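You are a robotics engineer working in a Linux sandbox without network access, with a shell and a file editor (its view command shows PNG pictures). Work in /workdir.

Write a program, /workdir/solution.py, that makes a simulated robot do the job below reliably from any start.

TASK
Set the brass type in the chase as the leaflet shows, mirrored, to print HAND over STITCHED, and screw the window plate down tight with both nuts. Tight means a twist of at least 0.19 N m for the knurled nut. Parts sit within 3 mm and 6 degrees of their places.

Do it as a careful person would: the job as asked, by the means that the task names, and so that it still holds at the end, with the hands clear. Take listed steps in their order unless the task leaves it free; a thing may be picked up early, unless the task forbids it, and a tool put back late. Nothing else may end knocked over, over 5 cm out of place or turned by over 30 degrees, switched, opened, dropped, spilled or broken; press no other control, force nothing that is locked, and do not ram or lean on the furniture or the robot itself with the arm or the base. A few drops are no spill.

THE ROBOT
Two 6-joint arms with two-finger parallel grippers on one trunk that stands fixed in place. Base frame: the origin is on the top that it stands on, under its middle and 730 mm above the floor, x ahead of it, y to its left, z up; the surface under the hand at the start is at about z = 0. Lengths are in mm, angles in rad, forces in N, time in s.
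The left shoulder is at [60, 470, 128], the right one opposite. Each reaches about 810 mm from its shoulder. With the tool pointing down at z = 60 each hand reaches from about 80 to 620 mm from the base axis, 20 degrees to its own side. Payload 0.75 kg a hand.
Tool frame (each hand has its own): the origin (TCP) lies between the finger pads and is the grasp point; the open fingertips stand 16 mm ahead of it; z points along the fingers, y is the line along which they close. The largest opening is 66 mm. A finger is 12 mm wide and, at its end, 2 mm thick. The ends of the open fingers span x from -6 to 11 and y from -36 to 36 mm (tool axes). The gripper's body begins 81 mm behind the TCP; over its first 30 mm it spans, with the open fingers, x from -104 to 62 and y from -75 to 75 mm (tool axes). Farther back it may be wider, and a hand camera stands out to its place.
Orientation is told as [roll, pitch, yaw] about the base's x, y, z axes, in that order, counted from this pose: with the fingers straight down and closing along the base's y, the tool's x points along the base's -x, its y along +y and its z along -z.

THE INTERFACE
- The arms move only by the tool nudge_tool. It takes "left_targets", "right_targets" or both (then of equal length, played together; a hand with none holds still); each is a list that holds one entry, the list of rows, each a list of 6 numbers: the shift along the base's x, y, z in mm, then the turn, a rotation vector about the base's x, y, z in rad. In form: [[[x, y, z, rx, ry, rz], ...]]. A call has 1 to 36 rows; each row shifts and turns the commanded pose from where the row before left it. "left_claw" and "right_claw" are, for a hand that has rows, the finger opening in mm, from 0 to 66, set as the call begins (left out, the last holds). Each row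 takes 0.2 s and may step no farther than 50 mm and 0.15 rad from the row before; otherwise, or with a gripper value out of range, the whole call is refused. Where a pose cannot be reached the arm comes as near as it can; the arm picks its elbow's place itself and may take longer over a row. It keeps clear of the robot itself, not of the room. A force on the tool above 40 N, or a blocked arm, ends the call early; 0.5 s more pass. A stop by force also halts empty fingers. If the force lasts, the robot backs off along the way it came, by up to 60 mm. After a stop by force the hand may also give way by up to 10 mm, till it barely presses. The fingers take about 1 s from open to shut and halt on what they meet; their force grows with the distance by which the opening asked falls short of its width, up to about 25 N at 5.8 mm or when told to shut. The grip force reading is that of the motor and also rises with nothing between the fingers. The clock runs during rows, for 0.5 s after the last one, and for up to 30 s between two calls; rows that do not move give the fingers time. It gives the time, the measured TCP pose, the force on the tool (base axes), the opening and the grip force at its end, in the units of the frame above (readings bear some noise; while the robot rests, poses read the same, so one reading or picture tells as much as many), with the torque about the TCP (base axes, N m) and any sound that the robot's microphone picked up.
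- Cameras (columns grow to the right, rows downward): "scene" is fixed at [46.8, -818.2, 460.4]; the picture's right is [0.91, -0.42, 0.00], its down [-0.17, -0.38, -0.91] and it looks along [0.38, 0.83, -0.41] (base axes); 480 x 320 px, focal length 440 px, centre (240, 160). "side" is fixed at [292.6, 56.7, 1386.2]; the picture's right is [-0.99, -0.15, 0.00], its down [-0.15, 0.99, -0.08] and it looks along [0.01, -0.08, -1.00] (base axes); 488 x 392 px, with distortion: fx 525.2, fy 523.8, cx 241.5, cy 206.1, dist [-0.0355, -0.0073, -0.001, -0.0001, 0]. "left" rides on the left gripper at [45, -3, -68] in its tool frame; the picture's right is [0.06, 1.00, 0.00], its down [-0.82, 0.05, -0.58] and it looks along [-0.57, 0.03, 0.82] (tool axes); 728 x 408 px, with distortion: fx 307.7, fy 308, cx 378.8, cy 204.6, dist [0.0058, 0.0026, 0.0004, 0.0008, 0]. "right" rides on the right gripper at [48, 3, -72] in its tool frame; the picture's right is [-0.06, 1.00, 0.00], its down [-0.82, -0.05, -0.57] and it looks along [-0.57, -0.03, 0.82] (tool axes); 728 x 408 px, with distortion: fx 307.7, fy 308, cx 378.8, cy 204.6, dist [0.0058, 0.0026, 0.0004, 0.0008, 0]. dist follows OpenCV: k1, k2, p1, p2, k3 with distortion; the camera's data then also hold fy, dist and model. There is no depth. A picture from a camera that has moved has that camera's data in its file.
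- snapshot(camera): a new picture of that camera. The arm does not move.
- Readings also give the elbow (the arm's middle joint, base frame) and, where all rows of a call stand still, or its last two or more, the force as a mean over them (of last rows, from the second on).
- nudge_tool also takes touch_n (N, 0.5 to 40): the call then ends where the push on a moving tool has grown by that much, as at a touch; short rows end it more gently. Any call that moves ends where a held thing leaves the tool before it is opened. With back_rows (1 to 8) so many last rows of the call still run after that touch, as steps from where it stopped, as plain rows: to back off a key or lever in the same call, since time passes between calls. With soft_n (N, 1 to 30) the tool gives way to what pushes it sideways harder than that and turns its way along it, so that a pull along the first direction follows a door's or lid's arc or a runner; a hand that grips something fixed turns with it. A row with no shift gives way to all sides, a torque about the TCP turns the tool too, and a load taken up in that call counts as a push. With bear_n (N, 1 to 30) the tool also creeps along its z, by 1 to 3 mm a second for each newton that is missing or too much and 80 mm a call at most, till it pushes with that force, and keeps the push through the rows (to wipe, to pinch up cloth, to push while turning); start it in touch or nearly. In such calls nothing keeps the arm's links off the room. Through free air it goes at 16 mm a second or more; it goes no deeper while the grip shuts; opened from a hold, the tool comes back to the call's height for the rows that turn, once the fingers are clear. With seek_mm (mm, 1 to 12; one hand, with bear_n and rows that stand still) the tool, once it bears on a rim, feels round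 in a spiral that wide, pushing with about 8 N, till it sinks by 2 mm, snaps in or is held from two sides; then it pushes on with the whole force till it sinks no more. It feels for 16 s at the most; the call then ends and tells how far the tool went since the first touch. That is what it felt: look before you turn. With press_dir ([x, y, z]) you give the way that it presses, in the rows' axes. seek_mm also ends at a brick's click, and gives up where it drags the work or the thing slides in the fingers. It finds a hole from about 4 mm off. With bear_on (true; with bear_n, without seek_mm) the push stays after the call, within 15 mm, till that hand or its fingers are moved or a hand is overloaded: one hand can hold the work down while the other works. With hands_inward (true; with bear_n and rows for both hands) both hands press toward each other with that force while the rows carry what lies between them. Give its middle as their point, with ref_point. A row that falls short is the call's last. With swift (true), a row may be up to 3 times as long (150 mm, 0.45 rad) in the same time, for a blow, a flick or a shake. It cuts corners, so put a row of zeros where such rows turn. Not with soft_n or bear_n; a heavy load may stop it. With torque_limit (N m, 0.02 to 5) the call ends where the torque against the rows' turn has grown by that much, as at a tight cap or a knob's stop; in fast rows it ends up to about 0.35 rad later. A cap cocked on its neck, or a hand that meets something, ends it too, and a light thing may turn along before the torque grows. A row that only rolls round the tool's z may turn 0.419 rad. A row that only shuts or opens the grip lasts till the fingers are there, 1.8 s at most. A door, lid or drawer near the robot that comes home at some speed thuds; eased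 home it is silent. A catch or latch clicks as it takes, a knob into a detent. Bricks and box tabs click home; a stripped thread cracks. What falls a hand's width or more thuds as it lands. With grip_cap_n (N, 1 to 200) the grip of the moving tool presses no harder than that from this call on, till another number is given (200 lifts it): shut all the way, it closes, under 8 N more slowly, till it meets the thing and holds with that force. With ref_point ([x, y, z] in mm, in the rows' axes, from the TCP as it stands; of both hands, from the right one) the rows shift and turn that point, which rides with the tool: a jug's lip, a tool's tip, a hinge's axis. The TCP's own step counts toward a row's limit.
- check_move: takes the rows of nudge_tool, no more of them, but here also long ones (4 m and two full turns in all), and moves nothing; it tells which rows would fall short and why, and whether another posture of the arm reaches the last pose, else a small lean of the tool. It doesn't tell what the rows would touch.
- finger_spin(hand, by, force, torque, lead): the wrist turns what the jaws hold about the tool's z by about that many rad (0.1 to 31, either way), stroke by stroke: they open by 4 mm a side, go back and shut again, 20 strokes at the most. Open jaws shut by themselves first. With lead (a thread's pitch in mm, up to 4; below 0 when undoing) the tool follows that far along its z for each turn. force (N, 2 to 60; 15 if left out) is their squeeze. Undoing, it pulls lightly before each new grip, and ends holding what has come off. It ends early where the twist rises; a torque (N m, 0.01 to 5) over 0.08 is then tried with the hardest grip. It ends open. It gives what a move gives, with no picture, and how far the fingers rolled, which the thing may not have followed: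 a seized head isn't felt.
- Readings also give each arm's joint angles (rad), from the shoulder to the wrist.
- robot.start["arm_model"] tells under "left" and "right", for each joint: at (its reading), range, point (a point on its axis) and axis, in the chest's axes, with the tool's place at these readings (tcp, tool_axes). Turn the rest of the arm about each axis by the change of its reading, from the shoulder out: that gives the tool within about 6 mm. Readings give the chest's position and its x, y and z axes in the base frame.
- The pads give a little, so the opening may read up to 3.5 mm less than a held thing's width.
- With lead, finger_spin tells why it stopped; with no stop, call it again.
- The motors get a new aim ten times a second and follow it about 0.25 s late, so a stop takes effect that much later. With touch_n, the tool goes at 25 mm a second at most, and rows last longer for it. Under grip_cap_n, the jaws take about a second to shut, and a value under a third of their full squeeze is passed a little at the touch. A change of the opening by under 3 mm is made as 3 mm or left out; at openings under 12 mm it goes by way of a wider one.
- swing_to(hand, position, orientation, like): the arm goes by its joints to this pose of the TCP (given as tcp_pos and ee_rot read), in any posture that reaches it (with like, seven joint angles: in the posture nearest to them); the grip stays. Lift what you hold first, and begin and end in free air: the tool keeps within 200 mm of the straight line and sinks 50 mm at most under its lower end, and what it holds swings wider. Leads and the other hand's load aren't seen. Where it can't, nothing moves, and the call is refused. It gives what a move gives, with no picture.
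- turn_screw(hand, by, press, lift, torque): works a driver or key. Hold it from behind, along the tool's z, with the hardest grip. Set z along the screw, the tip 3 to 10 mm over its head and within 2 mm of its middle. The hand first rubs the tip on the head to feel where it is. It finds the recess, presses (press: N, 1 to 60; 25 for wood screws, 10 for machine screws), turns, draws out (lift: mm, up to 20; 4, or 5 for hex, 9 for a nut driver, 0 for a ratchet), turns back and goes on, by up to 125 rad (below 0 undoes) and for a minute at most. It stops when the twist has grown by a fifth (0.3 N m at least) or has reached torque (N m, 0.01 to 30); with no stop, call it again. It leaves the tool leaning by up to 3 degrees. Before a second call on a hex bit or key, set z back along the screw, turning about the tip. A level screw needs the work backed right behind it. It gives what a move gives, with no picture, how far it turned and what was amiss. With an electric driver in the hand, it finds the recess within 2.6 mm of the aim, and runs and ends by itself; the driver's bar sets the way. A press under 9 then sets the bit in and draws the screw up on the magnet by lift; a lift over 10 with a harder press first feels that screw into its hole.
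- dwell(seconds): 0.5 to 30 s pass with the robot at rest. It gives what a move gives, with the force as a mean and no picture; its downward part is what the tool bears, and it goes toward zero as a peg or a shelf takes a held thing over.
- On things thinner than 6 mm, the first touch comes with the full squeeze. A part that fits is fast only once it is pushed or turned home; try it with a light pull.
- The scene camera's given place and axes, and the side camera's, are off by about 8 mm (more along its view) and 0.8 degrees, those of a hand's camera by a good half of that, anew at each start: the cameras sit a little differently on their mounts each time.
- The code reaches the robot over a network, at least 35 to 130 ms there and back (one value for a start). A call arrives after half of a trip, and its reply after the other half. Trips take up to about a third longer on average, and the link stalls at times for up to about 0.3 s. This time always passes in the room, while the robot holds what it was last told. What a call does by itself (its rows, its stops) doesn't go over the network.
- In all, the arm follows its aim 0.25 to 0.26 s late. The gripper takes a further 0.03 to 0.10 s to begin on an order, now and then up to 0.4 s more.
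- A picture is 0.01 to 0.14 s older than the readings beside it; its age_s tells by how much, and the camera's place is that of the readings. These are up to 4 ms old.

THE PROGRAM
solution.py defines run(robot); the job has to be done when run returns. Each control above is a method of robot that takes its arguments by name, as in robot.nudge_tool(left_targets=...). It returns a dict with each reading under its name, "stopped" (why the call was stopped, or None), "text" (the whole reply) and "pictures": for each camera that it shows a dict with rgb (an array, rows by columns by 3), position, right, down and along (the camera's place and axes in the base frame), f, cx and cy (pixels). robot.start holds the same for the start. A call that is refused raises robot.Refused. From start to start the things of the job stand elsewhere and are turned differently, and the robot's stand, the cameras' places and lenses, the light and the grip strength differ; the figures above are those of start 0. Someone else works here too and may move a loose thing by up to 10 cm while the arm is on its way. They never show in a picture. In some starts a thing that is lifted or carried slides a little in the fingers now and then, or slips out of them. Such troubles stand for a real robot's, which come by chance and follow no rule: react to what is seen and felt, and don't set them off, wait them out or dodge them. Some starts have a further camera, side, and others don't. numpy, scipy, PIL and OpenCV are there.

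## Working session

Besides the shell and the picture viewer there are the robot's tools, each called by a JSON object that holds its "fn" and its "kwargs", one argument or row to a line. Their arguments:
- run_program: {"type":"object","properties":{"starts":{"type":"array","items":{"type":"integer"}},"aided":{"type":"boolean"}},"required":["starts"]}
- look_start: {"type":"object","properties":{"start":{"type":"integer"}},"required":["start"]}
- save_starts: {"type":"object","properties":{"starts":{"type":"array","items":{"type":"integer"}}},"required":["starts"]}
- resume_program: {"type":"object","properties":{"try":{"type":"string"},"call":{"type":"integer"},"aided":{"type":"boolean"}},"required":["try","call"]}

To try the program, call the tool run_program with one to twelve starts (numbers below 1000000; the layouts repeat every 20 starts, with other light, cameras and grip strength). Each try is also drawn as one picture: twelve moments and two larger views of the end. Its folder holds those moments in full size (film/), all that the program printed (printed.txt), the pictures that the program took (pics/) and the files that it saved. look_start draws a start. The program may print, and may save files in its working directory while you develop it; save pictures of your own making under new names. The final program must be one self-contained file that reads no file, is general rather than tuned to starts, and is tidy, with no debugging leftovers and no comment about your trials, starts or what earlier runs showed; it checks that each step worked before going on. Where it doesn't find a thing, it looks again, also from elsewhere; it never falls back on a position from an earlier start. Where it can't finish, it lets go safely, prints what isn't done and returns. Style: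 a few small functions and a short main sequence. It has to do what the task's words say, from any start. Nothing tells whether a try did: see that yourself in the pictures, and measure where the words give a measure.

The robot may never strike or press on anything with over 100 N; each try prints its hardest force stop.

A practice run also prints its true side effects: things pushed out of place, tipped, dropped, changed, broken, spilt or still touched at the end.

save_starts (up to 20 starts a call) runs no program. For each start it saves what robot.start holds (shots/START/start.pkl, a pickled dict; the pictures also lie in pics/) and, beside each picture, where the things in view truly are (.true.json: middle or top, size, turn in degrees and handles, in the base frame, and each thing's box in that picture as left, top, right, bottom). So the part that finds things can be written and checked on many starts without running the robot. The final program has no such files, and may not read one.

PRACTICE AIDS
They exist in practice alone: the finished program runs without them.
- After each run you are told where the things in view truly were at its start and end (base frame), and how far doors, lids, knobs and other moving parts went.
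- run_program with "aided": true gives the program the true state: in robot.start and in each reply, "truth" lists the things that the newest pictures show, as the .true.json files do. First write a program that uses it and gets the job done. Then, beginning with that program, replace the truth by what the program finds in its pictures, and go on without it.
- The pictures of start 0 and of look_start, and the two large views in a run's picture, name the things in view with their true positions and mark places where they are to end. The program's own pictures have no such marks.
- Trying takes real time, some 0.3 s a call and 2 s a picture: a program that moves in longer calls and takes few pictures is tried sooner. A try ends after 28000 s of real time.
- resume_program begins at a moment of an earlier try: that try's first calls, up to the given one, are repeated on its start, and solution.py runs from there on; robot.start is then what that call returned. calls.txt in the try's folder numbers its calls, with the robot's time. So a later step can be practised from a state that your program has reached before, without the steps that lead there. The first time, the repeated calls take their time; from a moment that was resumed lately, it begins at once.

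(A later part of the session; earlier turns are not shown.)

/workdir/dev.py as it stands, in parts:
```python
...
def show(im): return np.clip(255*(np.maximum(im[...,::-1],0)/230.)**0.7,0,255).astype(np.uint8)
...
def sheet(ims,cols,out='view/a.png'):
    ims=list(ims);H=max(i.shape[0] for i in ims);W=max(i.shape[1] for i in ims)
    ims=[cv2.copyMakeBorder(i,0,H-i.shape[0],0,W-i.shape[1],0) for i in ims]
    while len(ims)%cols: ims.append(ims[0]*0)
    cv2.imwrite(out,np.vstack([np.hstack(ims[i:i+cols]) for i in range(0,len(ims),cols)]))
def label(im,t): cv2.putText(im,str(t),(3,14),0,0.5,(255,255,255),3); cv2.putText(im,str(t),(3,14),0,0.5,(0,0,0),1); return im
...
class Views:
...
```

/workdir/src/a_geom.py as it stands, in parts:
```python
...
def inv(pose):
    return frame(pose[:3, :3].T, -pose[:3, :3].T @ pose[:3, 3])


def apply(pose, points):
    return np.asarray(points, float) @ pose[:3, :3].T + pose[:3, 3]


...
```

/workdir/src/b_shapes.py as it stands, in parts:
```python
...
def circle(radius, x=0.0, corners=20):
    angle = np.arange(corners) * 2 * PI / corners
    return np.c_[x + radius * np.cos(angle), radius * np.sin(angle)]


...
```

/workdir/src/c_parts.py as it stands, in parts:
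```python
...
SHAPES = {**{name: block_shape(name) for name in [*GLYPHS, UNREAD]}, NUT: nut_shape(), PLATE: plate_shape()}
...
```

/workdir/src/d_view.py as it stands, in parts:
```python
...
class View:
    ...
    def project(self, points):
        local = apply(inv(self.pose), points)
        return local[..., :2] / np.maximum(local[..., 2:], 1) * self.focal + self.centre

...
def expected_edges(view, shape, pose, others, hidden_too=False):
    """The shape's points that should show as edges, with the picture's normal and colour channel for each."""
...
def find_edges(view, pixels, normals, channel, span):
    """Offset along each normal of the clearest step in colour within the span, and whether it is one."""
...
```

```bash
cd /workdir && cat v2.py t5.py && cat runs/009_start1/printed.txt | cut -c1-200 | sed -n 330,520p
```

```text
from dev import *
import sys
V=Views(sys.argv[1]); idx=eval(sys.argv[2]); cols=int(sys.argv[3]); y1=int(sys.argv[4]) if len(sys.argv)>4 else 408; sc=float(sys.argv[5]) if len(sys.argv)>5 else 1
x0,x1=(int(sys.argv[6]),int(sys.argv[7])) if len(sys.argv)>6 else (0,728)
sheet([label(cv2.resize(show(V[i].rgb)[:y1,x0:x1],None,fx=sc,fy=sc,interpolation=cv2.INTER_AREA if sc<1 else cv2.INTER_CUBIC),f'{i} {V.L[i]["tag"]}') for i in idx],cols)
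from dev import *
V=Views('007')
def drawq(v,sh,p,others=(),box=(120,0,620,260),sc=1.5):
    x0,y0,x1,y1=box; im=cv2.resize(show(v.rgb)[y0:y1,x0:x1],None,fx=sc,fy=sc,interpolation=cv2.INTER_CUBIC)
    l,n,ch=expected_edges(v,sh,p,others); px=v.project(apply(p,l)); off,ok=find_edges(v,px,n,ch,2)
    for u,o,k in zip((px-[x0,y0]+.5)*sc-.5,off,ok): cv2.circle(im,tuple((u*16).astype(int)),18,(0,255,0) if k and abs(o)<.8 else (0,255,255) if k else (0,0,255),-1,cv2.LINE_AA,4)
    return im
if __name__=='__main__':
    print([(i,l['tag']) for i,l in enumerate(V.L)])
    C=upright(299,-7,31,-PI/2); ims=[]
    for i in [7,14,15,16,17,18]:
        v=V[i]; p,q,n=locate(v,CHASE,C,(18,18,9),3); ims.append(label(drawq(v,CHASE,p),'%d %s %.2f %d'%(i,v.tag,q,n))); C=p
    sheet(ims,2)
  sight v357 T [ 380 -120   25 -121] 1.00 -> T [ 380 -118   29 -120] 0.89
  pick right cost 0.20 direct 1 lean None op 28 hold [  -5.5    0.    27.7   -0.    -0.  -180. ]
   held v361 op 12.9 off [ 1.9 -0.1 -0.1  0.3 -0.3  0.4]
    v362 [-10.   -3.2  59.2  -8.    1.1   0.6] q 0.74/83 0.71/454 C [314.4 -31.6  32.4 -96.8] F [-4 -6 -2]
    v363 [-7.4 -1.7 26.7 -6.9 -0.8 -0.5] q 0.79/89 0.62/337 C [313.7 -33.1  30.2 -96.8] F [0 1 2]
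    v364 [-5.9 -3.   8.7 -7.   1.6  0.2] q 0.77/86 0.61/304 C [314.1 -33.9  32.7 -96.9] F [ 0  0 -2]
    v365 [-7.5 -2.8  5.2 -7.2 -1.4  0.4] q 0.79/89 0.62/290 C [314.  -34.1  32.  -96.8] F [-4 -6  2]
    v366 [ 0.6 -2.8  6.2 -6.4  1.8  0.2] q 0.18/18 0.58/287 C [314.  -34.2  32.8 -96.9] F [5 8 0]
    v367 [ 0.1 -0.2  1.5 -6.9  0.   0.1] q 0.47/20 0.60/301 C [313.6 -34.2  32.3 -96.8] F [-8 -7  3]
    v368 [ 3.3 -0.4  3.1 -0.2 -3.7 -0.3] q 0.45/20 0.59/259 C [313.3 -34.3  32.5 -96.6] F [ 5 10  0]
    v369 [ 5.5 -0.2  2.   0.5 25.  -0.2] q 0.50/50 0.64/260 C [313.6 -34.4  33.3 -96.7] F [2 6 1]
    v370 [-11.3  -5.1  26.1  -7.2 -20.3   0.9] q 0.79/88 0.70/426 C [313.6 -32.1  29.1 -96. ] F [-5 -9 -1]
    v371 [-6.2 -3.4  6.8 -7.3 -1.3  1. ] q 0.83/93 0.65/319 C [313.9 -34.1  32.4 -96.8] F [5 6 0]
    v372 [-4.2 -2.8 10.2 -7.2 -0.1  0.1] q 0.84/93 0.66/327 C [313.8 -33.8  32.6 -96.8] F [4 7 0]
    v373 [-5.5 -4.1  4.9 -7.  -0.1  0.1] q 0.75/83 0.61/282 C [313.8 -34.1  32.2 -96.9] F [1 1 7]
    v374 [ 0.6 -2.2  6.3 -6.6  2.3  0.1] q 0.38/18 0.62/311 C [313.8 -34.5  33.  -96.9] F [4 9 0]
    v375 [-1.5  0.1  1.7 -5.9  4.2 -0.2] q 0.47/20 0.60/309 C [313.9 -34.3  32.4 -96.8] F [-7 -8  4]
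    v376 [-3.8 -0.1  1.9 -0.6  7.1  0. ] q 0.45/20 0.62/278 C [313.  -34.2  31.7 -96.4] F [-3 -4  1]
    v377 [-1.  -0.4  1.9  0.5 -4.1  0.2] q 0.26/25 0.58/278 C [312.7 -33.9  30.7 -96.3] F [0 1 1]
    v378 None q 0.58/278 0.72/560 C [313.3 -31.6  30.4 -96.2] F [-4 -7 -2]
   seated [ 0.7 -0.3  2.8  0.3 -0.   0.1] 0.6330935251798561
== C 12  t=938 view 379 real 2038 cpu 67
  sight v379 C [ 240  282   24 -157] 0.91 -> C [ 242  282   27 -156] 0.89
  pick left cost 0.23 direct 1 lean None op 28 hold [ 1.5  0.  27.7  0.   0.   0. ]
   held v385 op 12.9 off [ 1.6 -0.   0.1 -0.6  0.1 -0.3]
  ASIDE v386 C [280 100  25 -60] 1.00
  sight v387 C [280 100  25 -60] 1.00 -> C [280  98  28 -60] 0.94
  pick left cost 0.18 direct 1 lean None op 28 hold [ 1.5  0.  27.7  0.  -0.   0. ]
   held v391 op 12.9 off [-1.4 -0.   0.5 -0.5  0.3 -0.1]
    v392 [-5.4 -1.2 56.5 -7.8 -0.4 -0.2] q 0.34/28 0.65/391 C [314.2 -42.8  31.9 -95. ] F [-4 10 -2]
    v393 [-6.2 -2.6 26.9 -7.   0.2 -0.1] q 0.30/26 0.59/368 C [314.  -43.1  31.8 -95.1] F [  6 -10   0]
    v394 [-3.8 -2.4 11.  -6.7  0.  -0.3] q 0.76/57 0.61/363 C [313.8 -43.4  31.5 -95.1] F [ 5 -9  1]
    v395 [-2.8 -2.8  5.3 -7.1 -0.3 -0.2] q 0.77/58 0.64/373 C [313.5 -43.4  31.3 -95.1] F [0 1 6]
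    v396 [ 0.6 -0.5  1.2 -7.4  0.6  0.4] q 0.77/58 0.63/362 C [313.5 -43.5  31.3 -95.1] F [-7 17  2]
   TROUBLE the chase is not where it was
    v398 [-7.4 -5.4 59.9 -7.7  0.5 -0.5] q 0.72/53 0.69/441 C [315.7 -45.5  31.6 -94.9] F [  5 -10   2]
    v399 [-6.5 -2.8 28.9 -7.2  0.3 -0. ] q 0.57/26 0.62/393 C [315.8 -45.9  30.5 -95. ] F [  6 -11   0]
    v400 [-3.5 -1.3  9.3 -6.9 -0.3 -0.3] q 0.77/58 0.64/393 C [315.3 -46.1  32.6 -95. ] F [ 1 -2 -2]
    v401 [-4.1 -4.6  6.8 -7.2 -0.3 -0.6] q 0.73/54 0.63/346 C [315.2 -45.9  31.7 -95. ] F [ 4 -9  1]
    v402 [ 0.9 -0.4  1.2 -6.9  0.6  0.3] q 0.76/56 0.62/350 C [315.  -46.   31.4 -95. ] F [-5 17  1]
    v403 [ 1.  -0.4  0.9 -7.4  0.2 -0.7] q 0.80/60 0.61/352 C [315.8 -47.3  31.3 -95. ] F [-11  18   5]
    v404 [ 0.6 -0.   0.1 -0.7  0.5 -0.1] q 0.81/61 0.60/302 C [315.8 -47.9  31.6 -95. ] F [ 4 -6  2]
    v405 [ 0.7  0.1  0.   0.1  0.7 -0.3] q 0.72/54 0.59/299 C [316.  -47.8  32.  -95. ] F [ 2 -3  3]
    v406 None q 0.59/299 0.66/578 C [315.9 -47.6  32.1 -95. ] F [-5 10 -2]
   seated [ 0.3  0.   1.9  0.  -1.4  0.8] 0.6405228758169934
== H 13  t=1019 view 407 real 2187 cpu 73
  sight v407 H [376 -38  29 112] 0.94 -> H [375 -38  29 112] 0.89
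  pick right cost 0.51 direct 1 lean None op 23 hold [ 1.5  0.  27.7  0.  -0.  -0. ]
   TROUBLE stopped in row 5 (right hand): the held thing left the tool; the commanded pose is now the measured one
  sight v413 H [374 -39  25 111] 0.00 -> ?~-0.0 [390 -56  24  84] 0.95
  sight v414 ?~-0.0 [390 -56  24  84] 0.95 -> ?~0.1 [396 -61  26 -57] 0.85
  pick right cost 1.16 direct 1 lean None op 28 hold [ -7.4   0.   21.9  -0.  -53.5  -0. ]
   held v419 op 12.9 off [ 2.5  0.2 -2.  -1.1  7.3  0.2]
  ASIDE v420 ? [ 400 -120   25   60] 1.00
  sight v421 ? [ 400 -120   25   60] 1.00 -> H [ 399 -109   28   62] 0.89
  pick right cost 0.15 direct 1 lean None op 28 hold [ 1.5  0.  27.7  0.  -0.   0. ]
   held v426 op 12.9 off [-0.2  0.1  2.  -0.5 -0.4 -0. ]
    v427 [-8.9 -1.6 59.2 -7.8 -0.9  0.5] q 0.75/75 0.67/444 C [314.9 -35.4  31.  -96.6] F [-3 -7 -2]
    v428 [-8.  -1.  31.5 -6.8  0.2  0.1] q 0.60/37 0.63/395 C [315.1 -36.7  30.4 -96.6] F [5 8 1]
    v429 [-3.8 -2.6  9.5 -6.5  1.1  0. ] q 0.73/73 0.53/307 C [315.4 -36.9  31.7 -96.6] F [ 5  8 -1]
    v430 [-5.6 -0.5  3.4 -6.7 -0.3 -0.2] q 0.77/77 0.65/389 C [314.8 -38.3  30.9 -96.7] F [-3 -6  0]
    v431 [ 1.1 -1.7  4.7 -6.5  0.8  0.5] q 0.78/78 0.61/362 C [315.2 -38.5  31.4 -96.7] F [ 7 12 -2]
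    v432 [ 0.7 -0.5  1.  -7.6 -0.   0.4] q 0.74/74 0.66/401 C [315.1 -38.8  31.1 -96.7] F [-10  -7   2]
    v433 [ 1.   0.1  0.1  0.1  0.3 -0.1] q 0.83/83 0.63/374 C [314.4 -38.8  31.6 -96.4] F [ 4  7 -1]
    v434 [ 1.  -0.4  0.8  0.1  0.7  0.2] q 0.82/82 0.64/382 C [314.3 -38.5  31.5 -96.4] F [ 6 10 -3]
    v435 None q 0.64/382 0.67/676 C [314.3 -35.8  32.1 -96.3] F [ 0 -1 -4]
   seated [ 0.3 -0.3  2.9 -0.4 -1.6  0. ] 0.7777777777777778
== E 14  t=1116 view 436 real 2373 cpu 80
  sight v436 E [413 299  27 127] 0.89 -> E [414 299  28 127] 0.94
  pick left cost 0.19 direct 1 lean None op 28 hold [ 1.5  0.  27.7  0.   0.  -0. ]
   held v440 op 12.9 off [ 1.7 -0.2 -1.2  0.2  0.3 -0.2]
  ASIDE v441 E [400 100  25 -60] 1.00
  sight v442 E [400 100  25 -60] 1.00 -> E [403 100  29 -60] 0.91
  pick left cost 0.04 direct 1 lean None op 28 hold [ 1.5  0.  27.7  0.   0.   0. ]
   held v448 op 12.9 off [ 1.4 -0.1 -0.8  0.1 -0.1  0.1]
  ASIDE v448 E [400 100  25 -60] 1.00
  sight v449 E [400 100  25 -60] 1.00 -> E [400  97  28 -60] 0.91
  pick left cost 0.04 direct 1 lean None op 28 hold [ 1.5  0.  27.7  0.   0.  -0. ]
   held v453 op 12.9 off [-1.6 -0.2  2.2  0.3  0.4 -0.5]
    v454 [-15.2  -3.5  58.2  -7.1   2.7  -1.6] q 0.84/72 0.66/405 C [317.5 -47.1  31.7 -95. ] F [-4  8 -2]
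    v455 [-8.1  0.8 29.6 -6.1  0.3  0. ] q 0.76/65 0.64/471 C [317.1 -47.1  30.6 -95. ] F [ 5 -8  0]
    v456 [ 0.4 -5.2 13.2 -7.3 -0.4 -0.7] q 0.74/64 0.63/392 C [316.8 -47.2  31.6 -95. ] F [ 0  0 -3]
    v457 [-1.6 -0.6  5.6 -6.6  0.2 -0.4] q 0.88/75 0.62/439 C [316.  -47.1  31.4 -95.1] F [-4  8 -1]
    v458 [-3.2 -0.2 14.2 -6.9 -0.1 -0.3] q 0.80/70 0.66/464 C [316.6 -47.1  30.9 -95. ] F [ 4 -7  0]
    v459 [-5.  -1.   5.2 -6.9 -0.6  0. ] q 0.79/67 0.63/413 C [317.  -47.3  31.3 -95.1] F [ 6 -8  2]
    v460 [ 0.8 -0.2  1.8 -6.3  1.1  0. ] q 0.81/70 0.67/437 C [316.7 -47.6  30.9 -95. ] F [-7 16  4]
    v461 [ 1.4 -0.3  1.8 -7.3  0.1 -0.7] q 0.77/66 0.59/366 C [318.  -48.9  31.  -95.2] F [-12  19   8]
    v462 [ 1.   0.5  1.3 -0.7  0.1 -0.1] q 0.74/62 0.59/342 C [317.8 -49.7  31.8 -95.2] F [0 0 4]
    v463 [ 1.3  0.2  0.5 -1.   0.6  0. ] q 0.80/67 0.59/330 C [317.9 -49.9  32.  -95.2] F [-9 22  9]
    v464 None q 0.59/330 0.65/676 C [318.1 -49.2  32.  -95.1] F [-4  7 -1]
   seated [ 0.9  0.2  2.2 -0.8 -1.4  0.5] 0.691358024691358
== D 15  t=1221 view 465 real 2568 cpu 85
  sight v465 D [371   2  30 147] 0.89 -> D [371   3  27 147] 0.86
  pick right cost 1.15 direct 1 lean None op 28 hold [ -4.9   0.   28.1  15.7   0.  179.3]
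   TROUBLE stopped in row 2 (right hand): the force on the tool passed its limit at 40 N (the readings are from after the stop); the commanded pose is now the measured one
  sight v470 D [371   3  27 147] 0.86 -> None
  SEARCH ['D', '?'] near [370.7   2.6  27.1] view 471
  SEARCH ['D', '?'] near [370.7   2.6  27.1] view 491
  sight v492 D [375  -9  29 149] 0.80 -> None
  SEARCH ['D', '?'] near [375.5  -9.4  28.7] view 493
  sight v495 D [373   5  34 147] 0.87 -> None
Traceback (most recent call last):
  File "solution.py", line 1333, in run
    try: globals().get("main", _run)(robot)
         ~~~~~~~~~~~~~~~~~~~~~~~~~~~^^^^^^^
  File "solution.py", line 1275, in run
    mount(bench, name, slot(index), set_block)
    ~~~~~^^^^^^^^^^^^^^^^^^^^^^^^^^^^^^^^^^^^^
  File "solution.py", line 1308, in w
    r = f(*a, **k)
  File "solution.py", line 1257, in mount
    pick(bench, find(bench, name, seat))
                ~~~~^^^^^^^^^^^^^^^^^^^
  File "solution.py", line 1086, in find
    raise Unfinished(f"the {title(name)} was not found within reach")
<run_path>.Unfinished: the D block was not found within reach
END t=1328 calls 895 views 496 real 2761 cpu 104
```

```bash
cd /workdir && cat > q1.py <<'E'
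from dev import *
import sys
def drawq(v,sh,p,others=(),box=(250,60,510,260),sc=2.5):
    x0,y0,x1,y1=box; im=cv2.resize(show(v.rgb)[y0:y1,x0:x1],None,fx=sc,fy=sc,interpolation=cv2.INTER_CUBIC)
    l,n,ch=expected_edges(v,sh,p,others); px=v.project(apply(p,l)); off,ok=find_edges(v,px,n,ch,2)
    for u,o,k in zip((px-[x0,y0]+.5)*sc-.5,off,ok): cv2.circle(im,tuple((u*16).astype(int)),22,(0,255,0) if k and abs(o)<.8 else (0,255,255) if k else (0,0,255),-1,cv2.LINE_AA,4)
    return im
if __name__=='__main__':
    V=Views(sys.argv[1]); ims=[]
    for i in eval(sys.argv[2]):
        v=V[i]; n,h=V.L[int(sys.argv[3]) if len(sys.argv)>3 else i]['held']
        ims.append(label(drawq(v,SHAPES[n],v.hand@inv(h),box=(300,70,480,250),sc=2.7),i))
    sheet(ims,3)
E
python3 q1.py 009_start1 "[143,144,145,146,178,183,305,306,307]"
```

```text
(no output)
```

View /workdir/view/a.png

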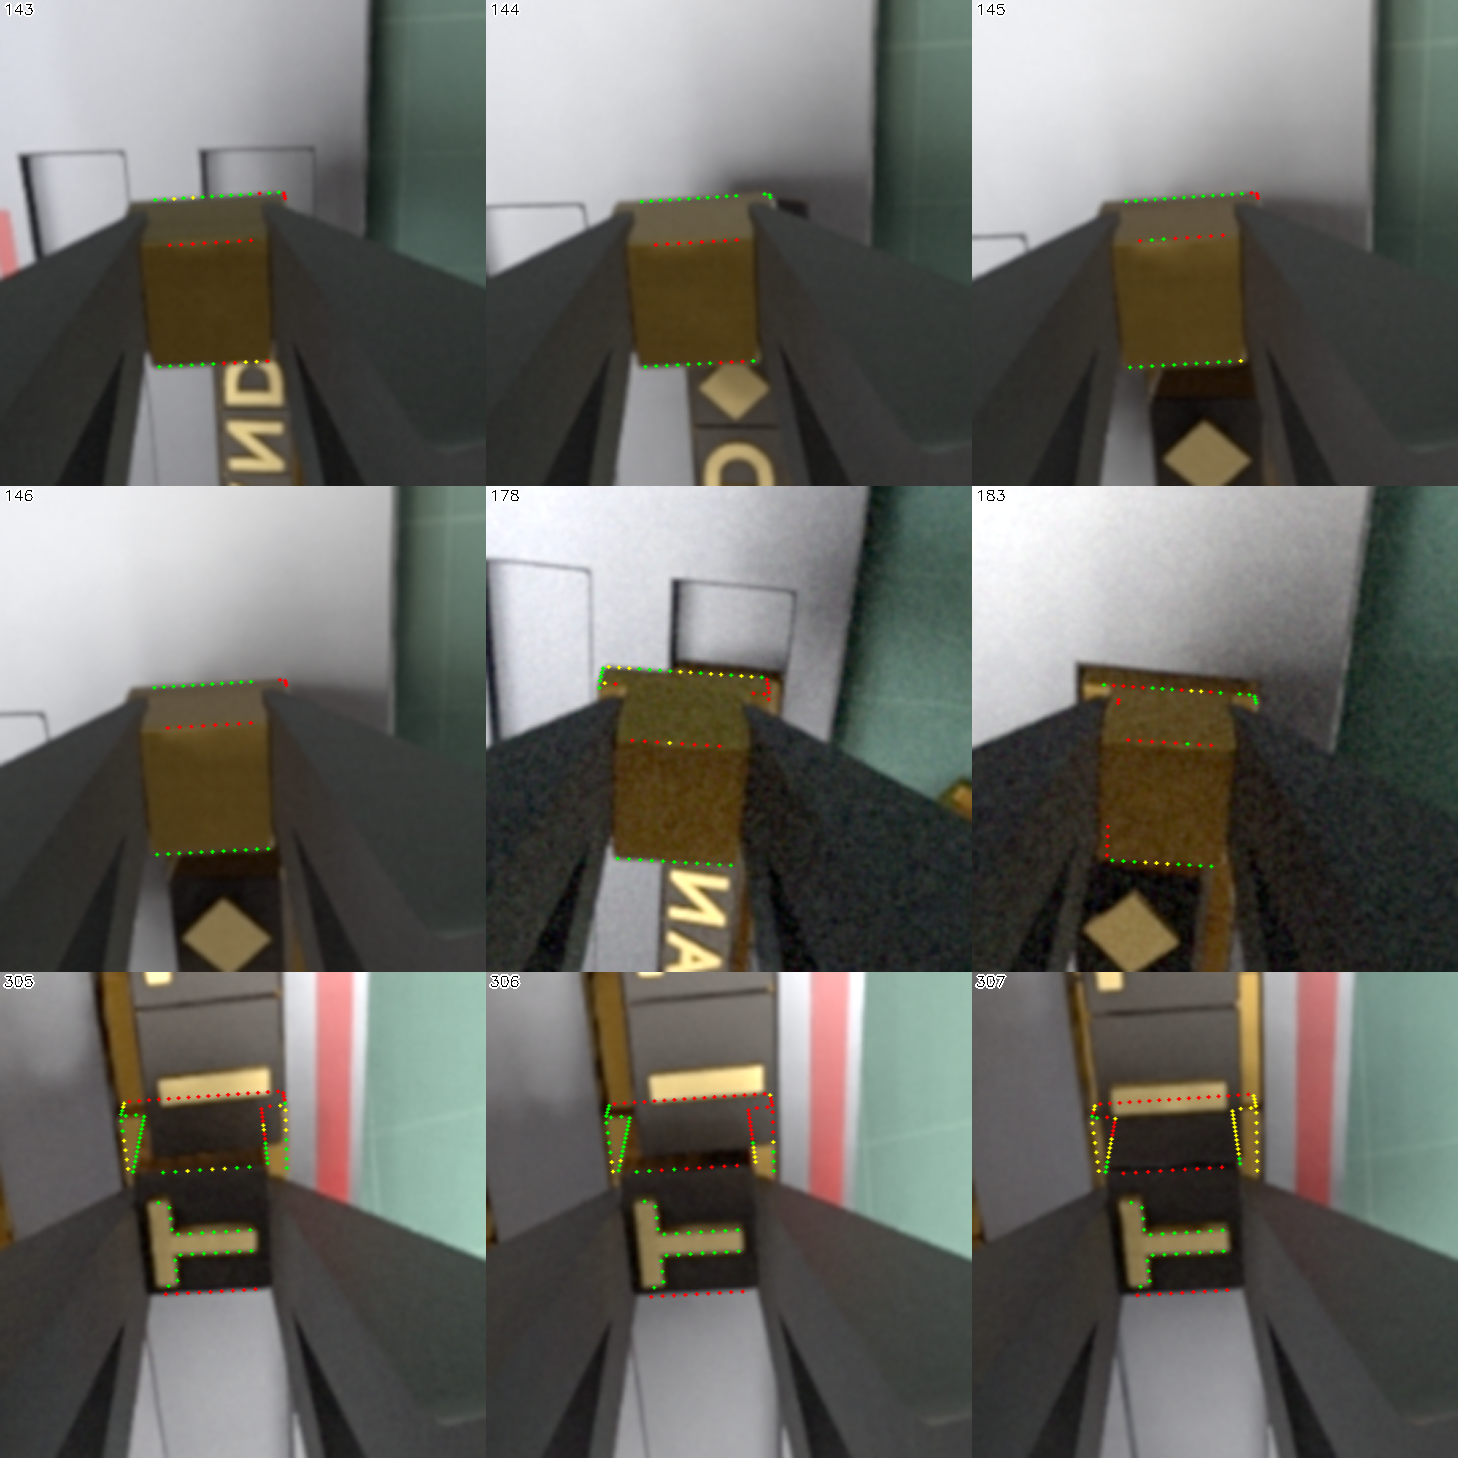

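```bash
cd /workdir && python3 v2.py 009_start1 "[165,166,167,168,169,184,185,193,247,248,250,251]" 4 300 1.7 270 490
```

```text
(no output)
```

View /workdir/view/a.png

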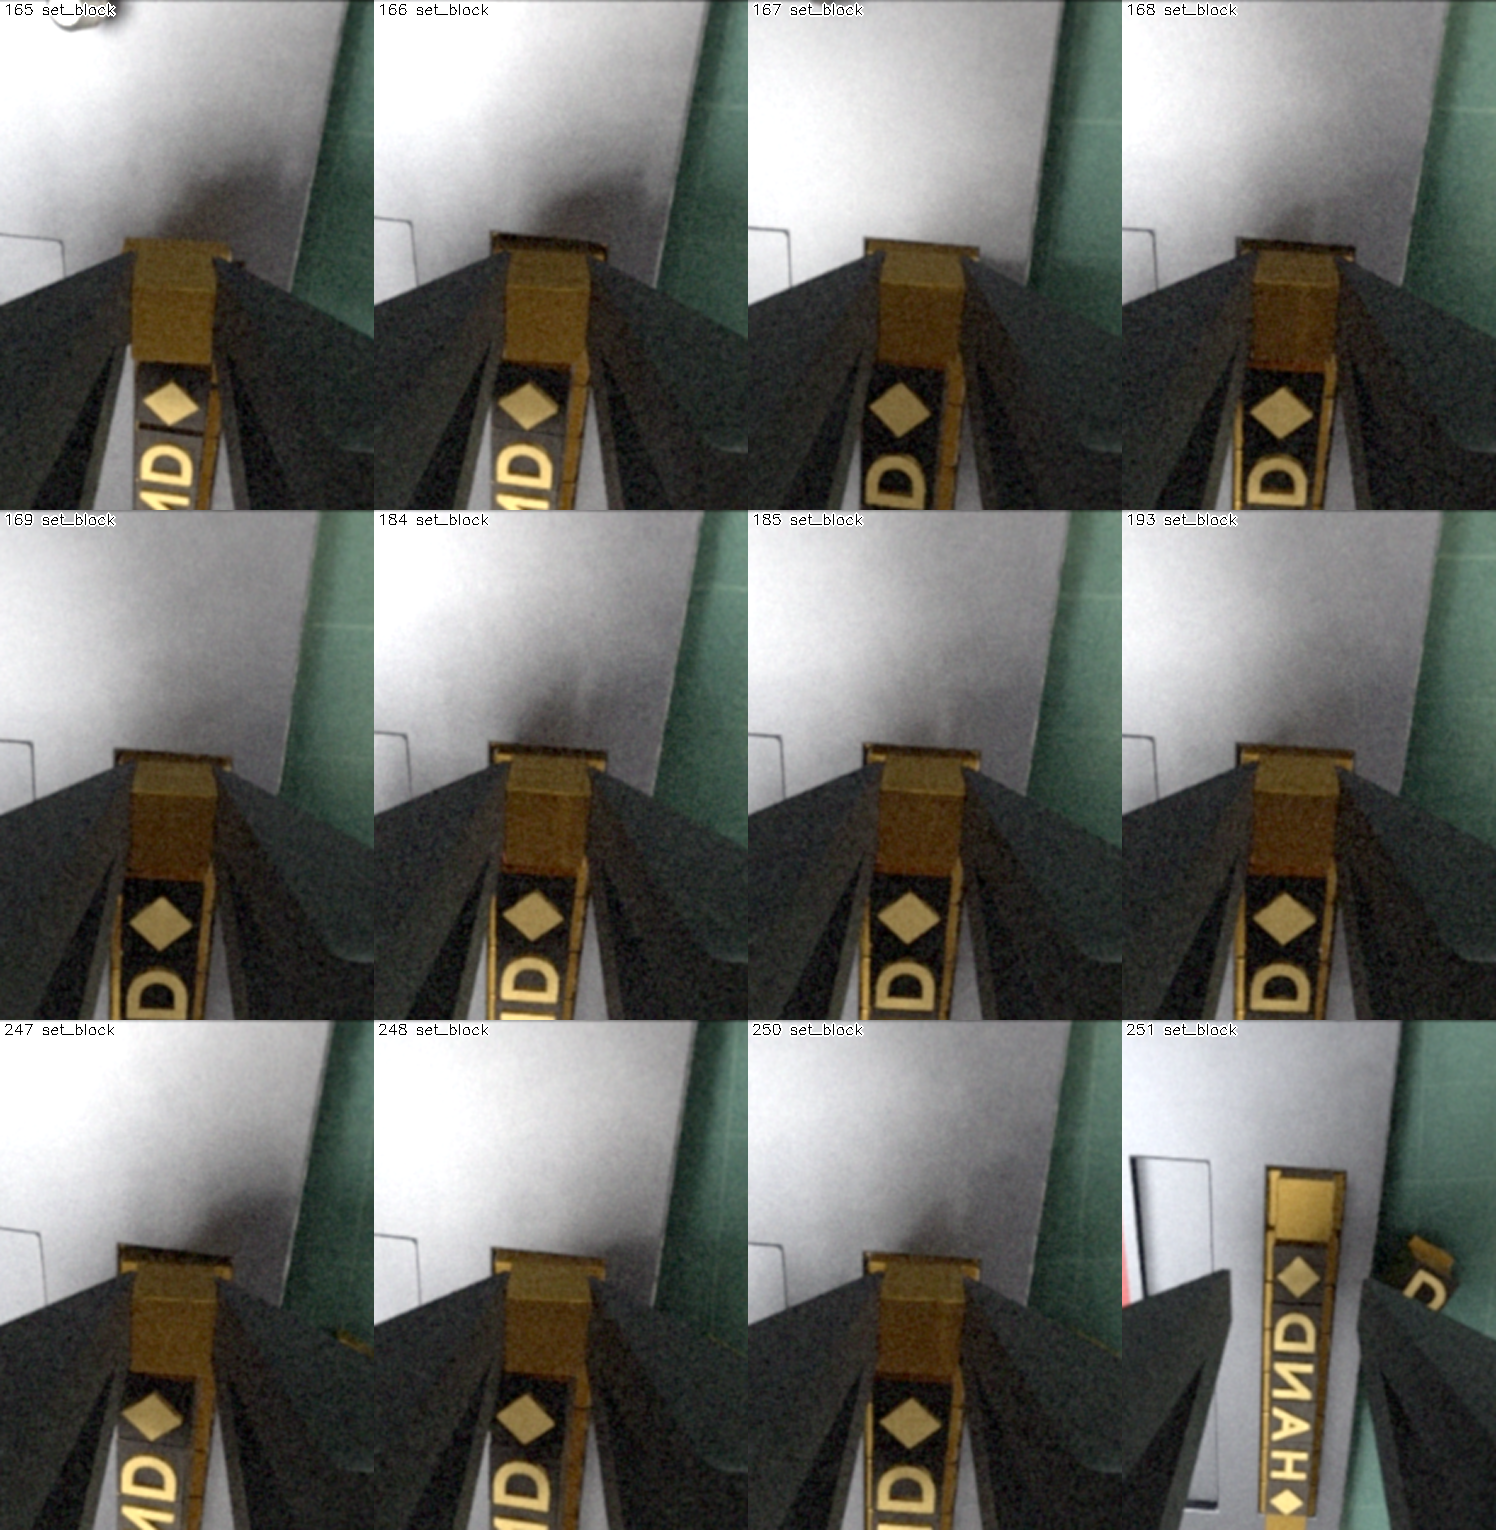

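```bash
cd /workdir && python3 v2.py 009_start1 "[465,466,467,468,469,470,407,408,409,410,411,412,413]" 3 408 0.68 && cp view/a.png view/b.png; grep -n -A32 "== \* 6" runs/009_start2/printed.txt | cut -c1-170; head -24 runs/009_start2/printed.txt; tail -42 runs/009_start2/printed.txt | cut -c1-170
```

```text
114:== * 6  t=314 view 117 real 627 cpu 28
115-   TROUBLE stopped in row 32 (left hand): the arm was blocked (arm near the robot's body); the commanded pose is now the measured one
116-  sight v117 ?~0.0 [195 427   0 133] 0.86 -> _~0.0 [210 418  14   2] 0.86
117-  pick left cost 1.46 direct 1 lean None op 28 hold [ -8.9  -0.   21.4   0.  -57.6  -0. ]
118-   TROUBLE the fingers shut on nothing
119-  sight v123 _~0.0 [210 418  14   2] 0.86 -> ?~-0.0 [ 209  417   10 -108] 0.84
120-  pick left cost 2.53 direct 1 lean None op 28 hold [ -9.1   0.   21.1   0.  -59.3  -0. ]
121-   TROUBLE the block is not where it was
122-  sight v129 ?~-0.0 [ 209  417   10 -108] 0.84 -> ?~-0.2 [209 415   6 169] 0.84
123-  pick left cost 3.82 direct 1 lean None op 28 hold [ -0.    9.4  19.8 -52.4 -52.4 -78.5]
124-   TROUBLE the fingers shut on nothing
125-  sight v135 ?~-0.2 [209 415   6 169] 0.84 -> ?~-0.0 [ 200  418    8 -139] 0.94
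126-  pick left cost 3.37 direct 0 lean 0.0 op 28 hold [-11.1   0.   15.7   0.  -91.6  -0. ]
127-   TROUBLE the fingers shut on nothing
128-  sight v141 ?~-0.0 [ 200  418    8 -139] 0.94 -> _~0.0 [200 419  10 156] 0.82
129-  pick left cost 3.49 direct 0 lean -0.17453292519943295 op 28 hold [ -12.1    0.    11.  -115.5   -0.   138.1]
130-   TROUBLE the fingers shut on nothing
131-  sight v147 _~0.0 [200 419  10 156] 0.82 -> None
132-  SEARCH ['*', '?'] near [200.  418.7   9.6] view 148
133-  sight v149 ?~0.0 [196 418   3 152] 0.89 -> ?~-0.0 [ 196  422    7 -166] 0.90
134-  sight v150 ?~-0.0 [ 196  422    7 -166] 0.90 -> ?~-0.1 [ 209  416    9 -127] 0.89
135-  sight v151 ?~-0.1 [ 209  416    9 -127] 0.89 -> _~0.0 [197 420   8 131] 0.83
136-  sight v152 _~0.0 [197 420   8 131] 0.83 -> _~0.0 [209 418  14  51] 0.84
137-  sight v153 _~0.0 [209 418  14  51] 0.84 -> _~0.0 [197 420   8 143] 0.85
138-  sight v154 _~0.0 [197 420   8 143] 0.85 -> ?~-0.2 [209 415   5 169] 0.85
139-  sight v155 ?~-0.2 [209 415   5 169] 0.85 -> _~0.0 [197 421   9 132] 0.82
140-  sight v156 _~0.0 [197 421   9 132] 0.82 -> _~0.0 [210 418  14   9] 0.84
141-  sight v157 _~0.0 [210 418  14   9] 0.84 -> _~0.0 [197 420   9 151] 0.85
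142-  sight v158 _~0.0 [197 420   9 151] 0.85 -> _~0.0 [209 418  14  19] 0.85
143-  sight v159 _~0.0 [209 418  14  19] 0.85 -> _~0.0 [197 420   9 134] 0.84
144-  sight v160 _~0.0 [197 420   9 134] 0.84 -> ?~-0.2 [210 415   5 169] 0.84
145-  sight v161 ?~-0.2 [210 415   5 169] 0.84 -> ?~-0.0 [ 200  415    6 -177] 0.84
146-  sight v162 ?~-0.0 [ 200  415    6 -177] 0.84 -> _~0.0 [198 420   9 145] 0.83
survey chase [240.4  46.7  28.2  -2.    1.8 -90.5] free 88
  nut~0.6 [  82  334    8 -179] 0.98
  ?~0.0 [195 422  -2 123] 0.91
  D [180 232  29  20] 0.87
  H [ 176  389   33 -148] 0.88
  C [338 299  31  70] 0.90
  D [ 344  256   23 -168] 0.87
  N [ 317 -107   29 -110] 0.96
  H [ 370  173   29 -171] 0.90
  I [308  28  31  -7] 0.93
  _ [342 120  17 -43] 0.94
  A [232 292  27 102] 0.93
  T [ 306 -286   30    3] 0.89
  S [ 367 -117   29 -176] 0.92
  T [ 325 -228   24   40] 0.91
  * [ 226 -188   26 -121] 0.96
  * [ 268 -202   23   76] 0.92
  _ [ 182 -162   22   99] 0.95
  nut~0.0 [ 128 -322    3  157] 0.97
  plate [140  46  38  90] 0.71
== _ 0  t=37 view 20 real 86 cpu 16
  sight v20 _ [ 182 -162   22   99] 0.95 -> _ [ 188 -165   26   99] 0.89
  pick right cost 0.15 direct 1 lean None op 28 hold [ 1.5 -0.  24.7  0.  -0.  -0. ]
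   held v24 op 12.7 off [ 0.4  0.1 -0.4  0.6  0.8  0.2]
   TROUBLE the fingers shut on nothing
  sight v147 _~0.0 [200 419  10 156] 0.82 -> None
  SEARCH ['*', '?'] near [200.  418.7   9.6] view 148
  sight v149 ?~0.0 [196 418   3 152] 0.89 -> ?~-0.0 [ 196  422    7 -166] 0.90
  sight v150 ?~-0.0 [ 196  422    7 -166] 0.90 -> ?~-0.1 [ 209  416    9 -127] 0.89
  sight v151 ?~-0.1 [ 209  416    9 -127] 0.89 -> _~0.0 [197 420   8 131] 0.83
  sight v152 _~0.0 [197 420   8 131] 0.83 -> _~0.0 [209 418  14  51] 0.84
  sight v153 _~0.0 [209 418  14  51] 0.84 -> _~0.0 [197 420   8 143] 0.85
  sight v154 _~0.0 [197 420   8 143] 0.85 -> ?~-0.2 [209 415   5 169] 0.85
  sight v155 ?~-0.2 [209 415   5 169] 0.85 -> _~0.0 [197 421   9 132] 0.82
  sight v156 _~0.0 [197 421   9 132] 0.82 -> _~0.0 [210 418  14   9] 0.84
  sight v157 _~0.0 [210 418  14   9] 0.84 -> _~0.0 [197 420   9 151] 0.85
  sight v158 _~0.0 [197 420   9 151] 0.85 -> _~0.0 [209 418  14  19] 0.85
  sight v159 _~0.0 [209 418  14  19] 0.85 -> _~0.0 [197 420   9 134] 0.84
  sight v160 _~0.0 [197 420   9 134] 0.84 -> ?~-0.2 [210 415   5 169] 0.84
  sight v161 ?~-0.2 [210 415   5 169] 0.84 -> ?~-0.0 [ 200  415    6 -177] 0.84
  sight v162 ?~-0.0 [ 200  415    6 -177] 0.84 -> _~0.0 [198 420   9 145] 0.83
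  sight v163 _~0.0 [198 420   9 145] 0.83 -> _~0.0 [209 418  15  57] 0.84
  sight v164 _~0.0 [209 418  15  57] 0.84 -> _~0.0 [197 420   9 167] 0.86
  sight v165 _~0.0 [197 420   9 167] 0.86 -> _~0.0 [210 418  15  13] 0.84
  sight v166 _~0.0 [210 418  15  13] 0.84 -> _~0.0 [197 421   9 131] 0.85
  sight v167 _~0.0 [197 421   9 131] 0.85 -> _~0.0 [210 418  14  18] 0.84
  sight v168 _~0.0 [210 418  14  18] 0.84 -> _~0.0 [197 420   8 132] 0.85
  sight v169 _~0.0 [197 420   8 132] 0.85 -> _~0.0 [210 418  14  29] 0.84
  sight v170 _~0.0 [210 418  14  29] 0.84 -> _~0.0 [197 421  10 144] 0.86
  sight v171 _~0.0 [197 421  10 144] 0.86 -> _~0.0 [210 418  14  19] 0.84
Traceback (most recent call last):
  File "solution.py", line 1333, in run
    try: globals().get("main", _run)(robot)
         ~~~~~~~~~~~~~~~~~~~~~~~~~~~^^^^^^^
  File "solution.py", line 1275, in run
    mount(bench, name, slot(index), set_block)
    ~~~~~^^^^^^^^^^^^^^^^^^^^^^^^^^^^^^^^^^^^^
  File "solution.py", line 1308, in w
    r = f(*a, **k)
  File "solution.py", line 1257, in mount
    pick(bench, find(bench, name, seat))
                ~~~~^^^^^^^^^^^^^^^^^^^
  File "solution.py", line 1086, in find
    raise Unfinished(f"the {title(name)} was not found within reach")
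<run_path>.Unfinished: the lozenge was not found within reach
END t=659 calls 307 views 172 real 1105 cpu 82
```

View /workdir/view/b.png

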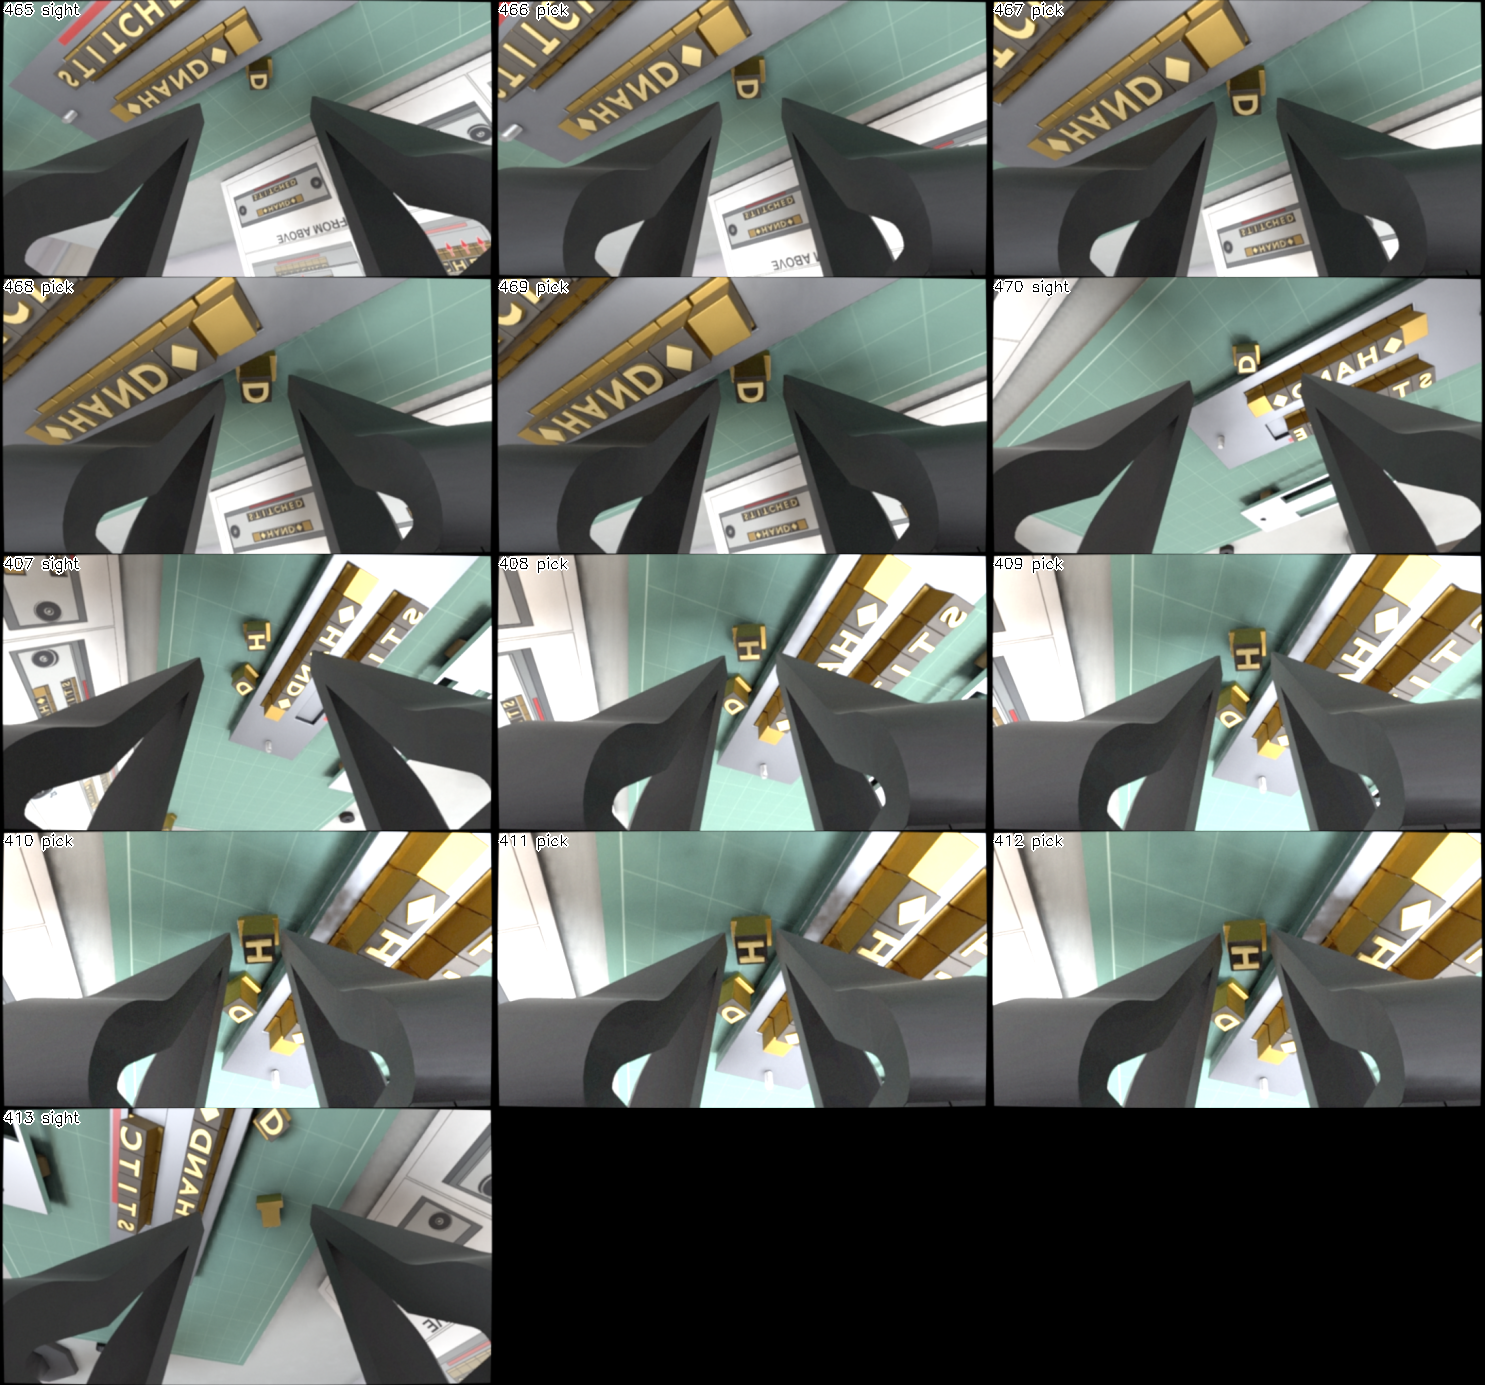

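```bash
cd /workdir && python3 v2.py 009_start2 "[117,118,119,120,122,123,124,126,135,136,138,140,149,150,151]" 3 408 0.68; cat runs/009_start2/*.txt | grep -i -E "type_e|true|truth" | head; ls runs/009_start2
```

```text
calls.txt
film
film.png
log.pkl
pics
printed.txt
solution.py
states.pkl
```

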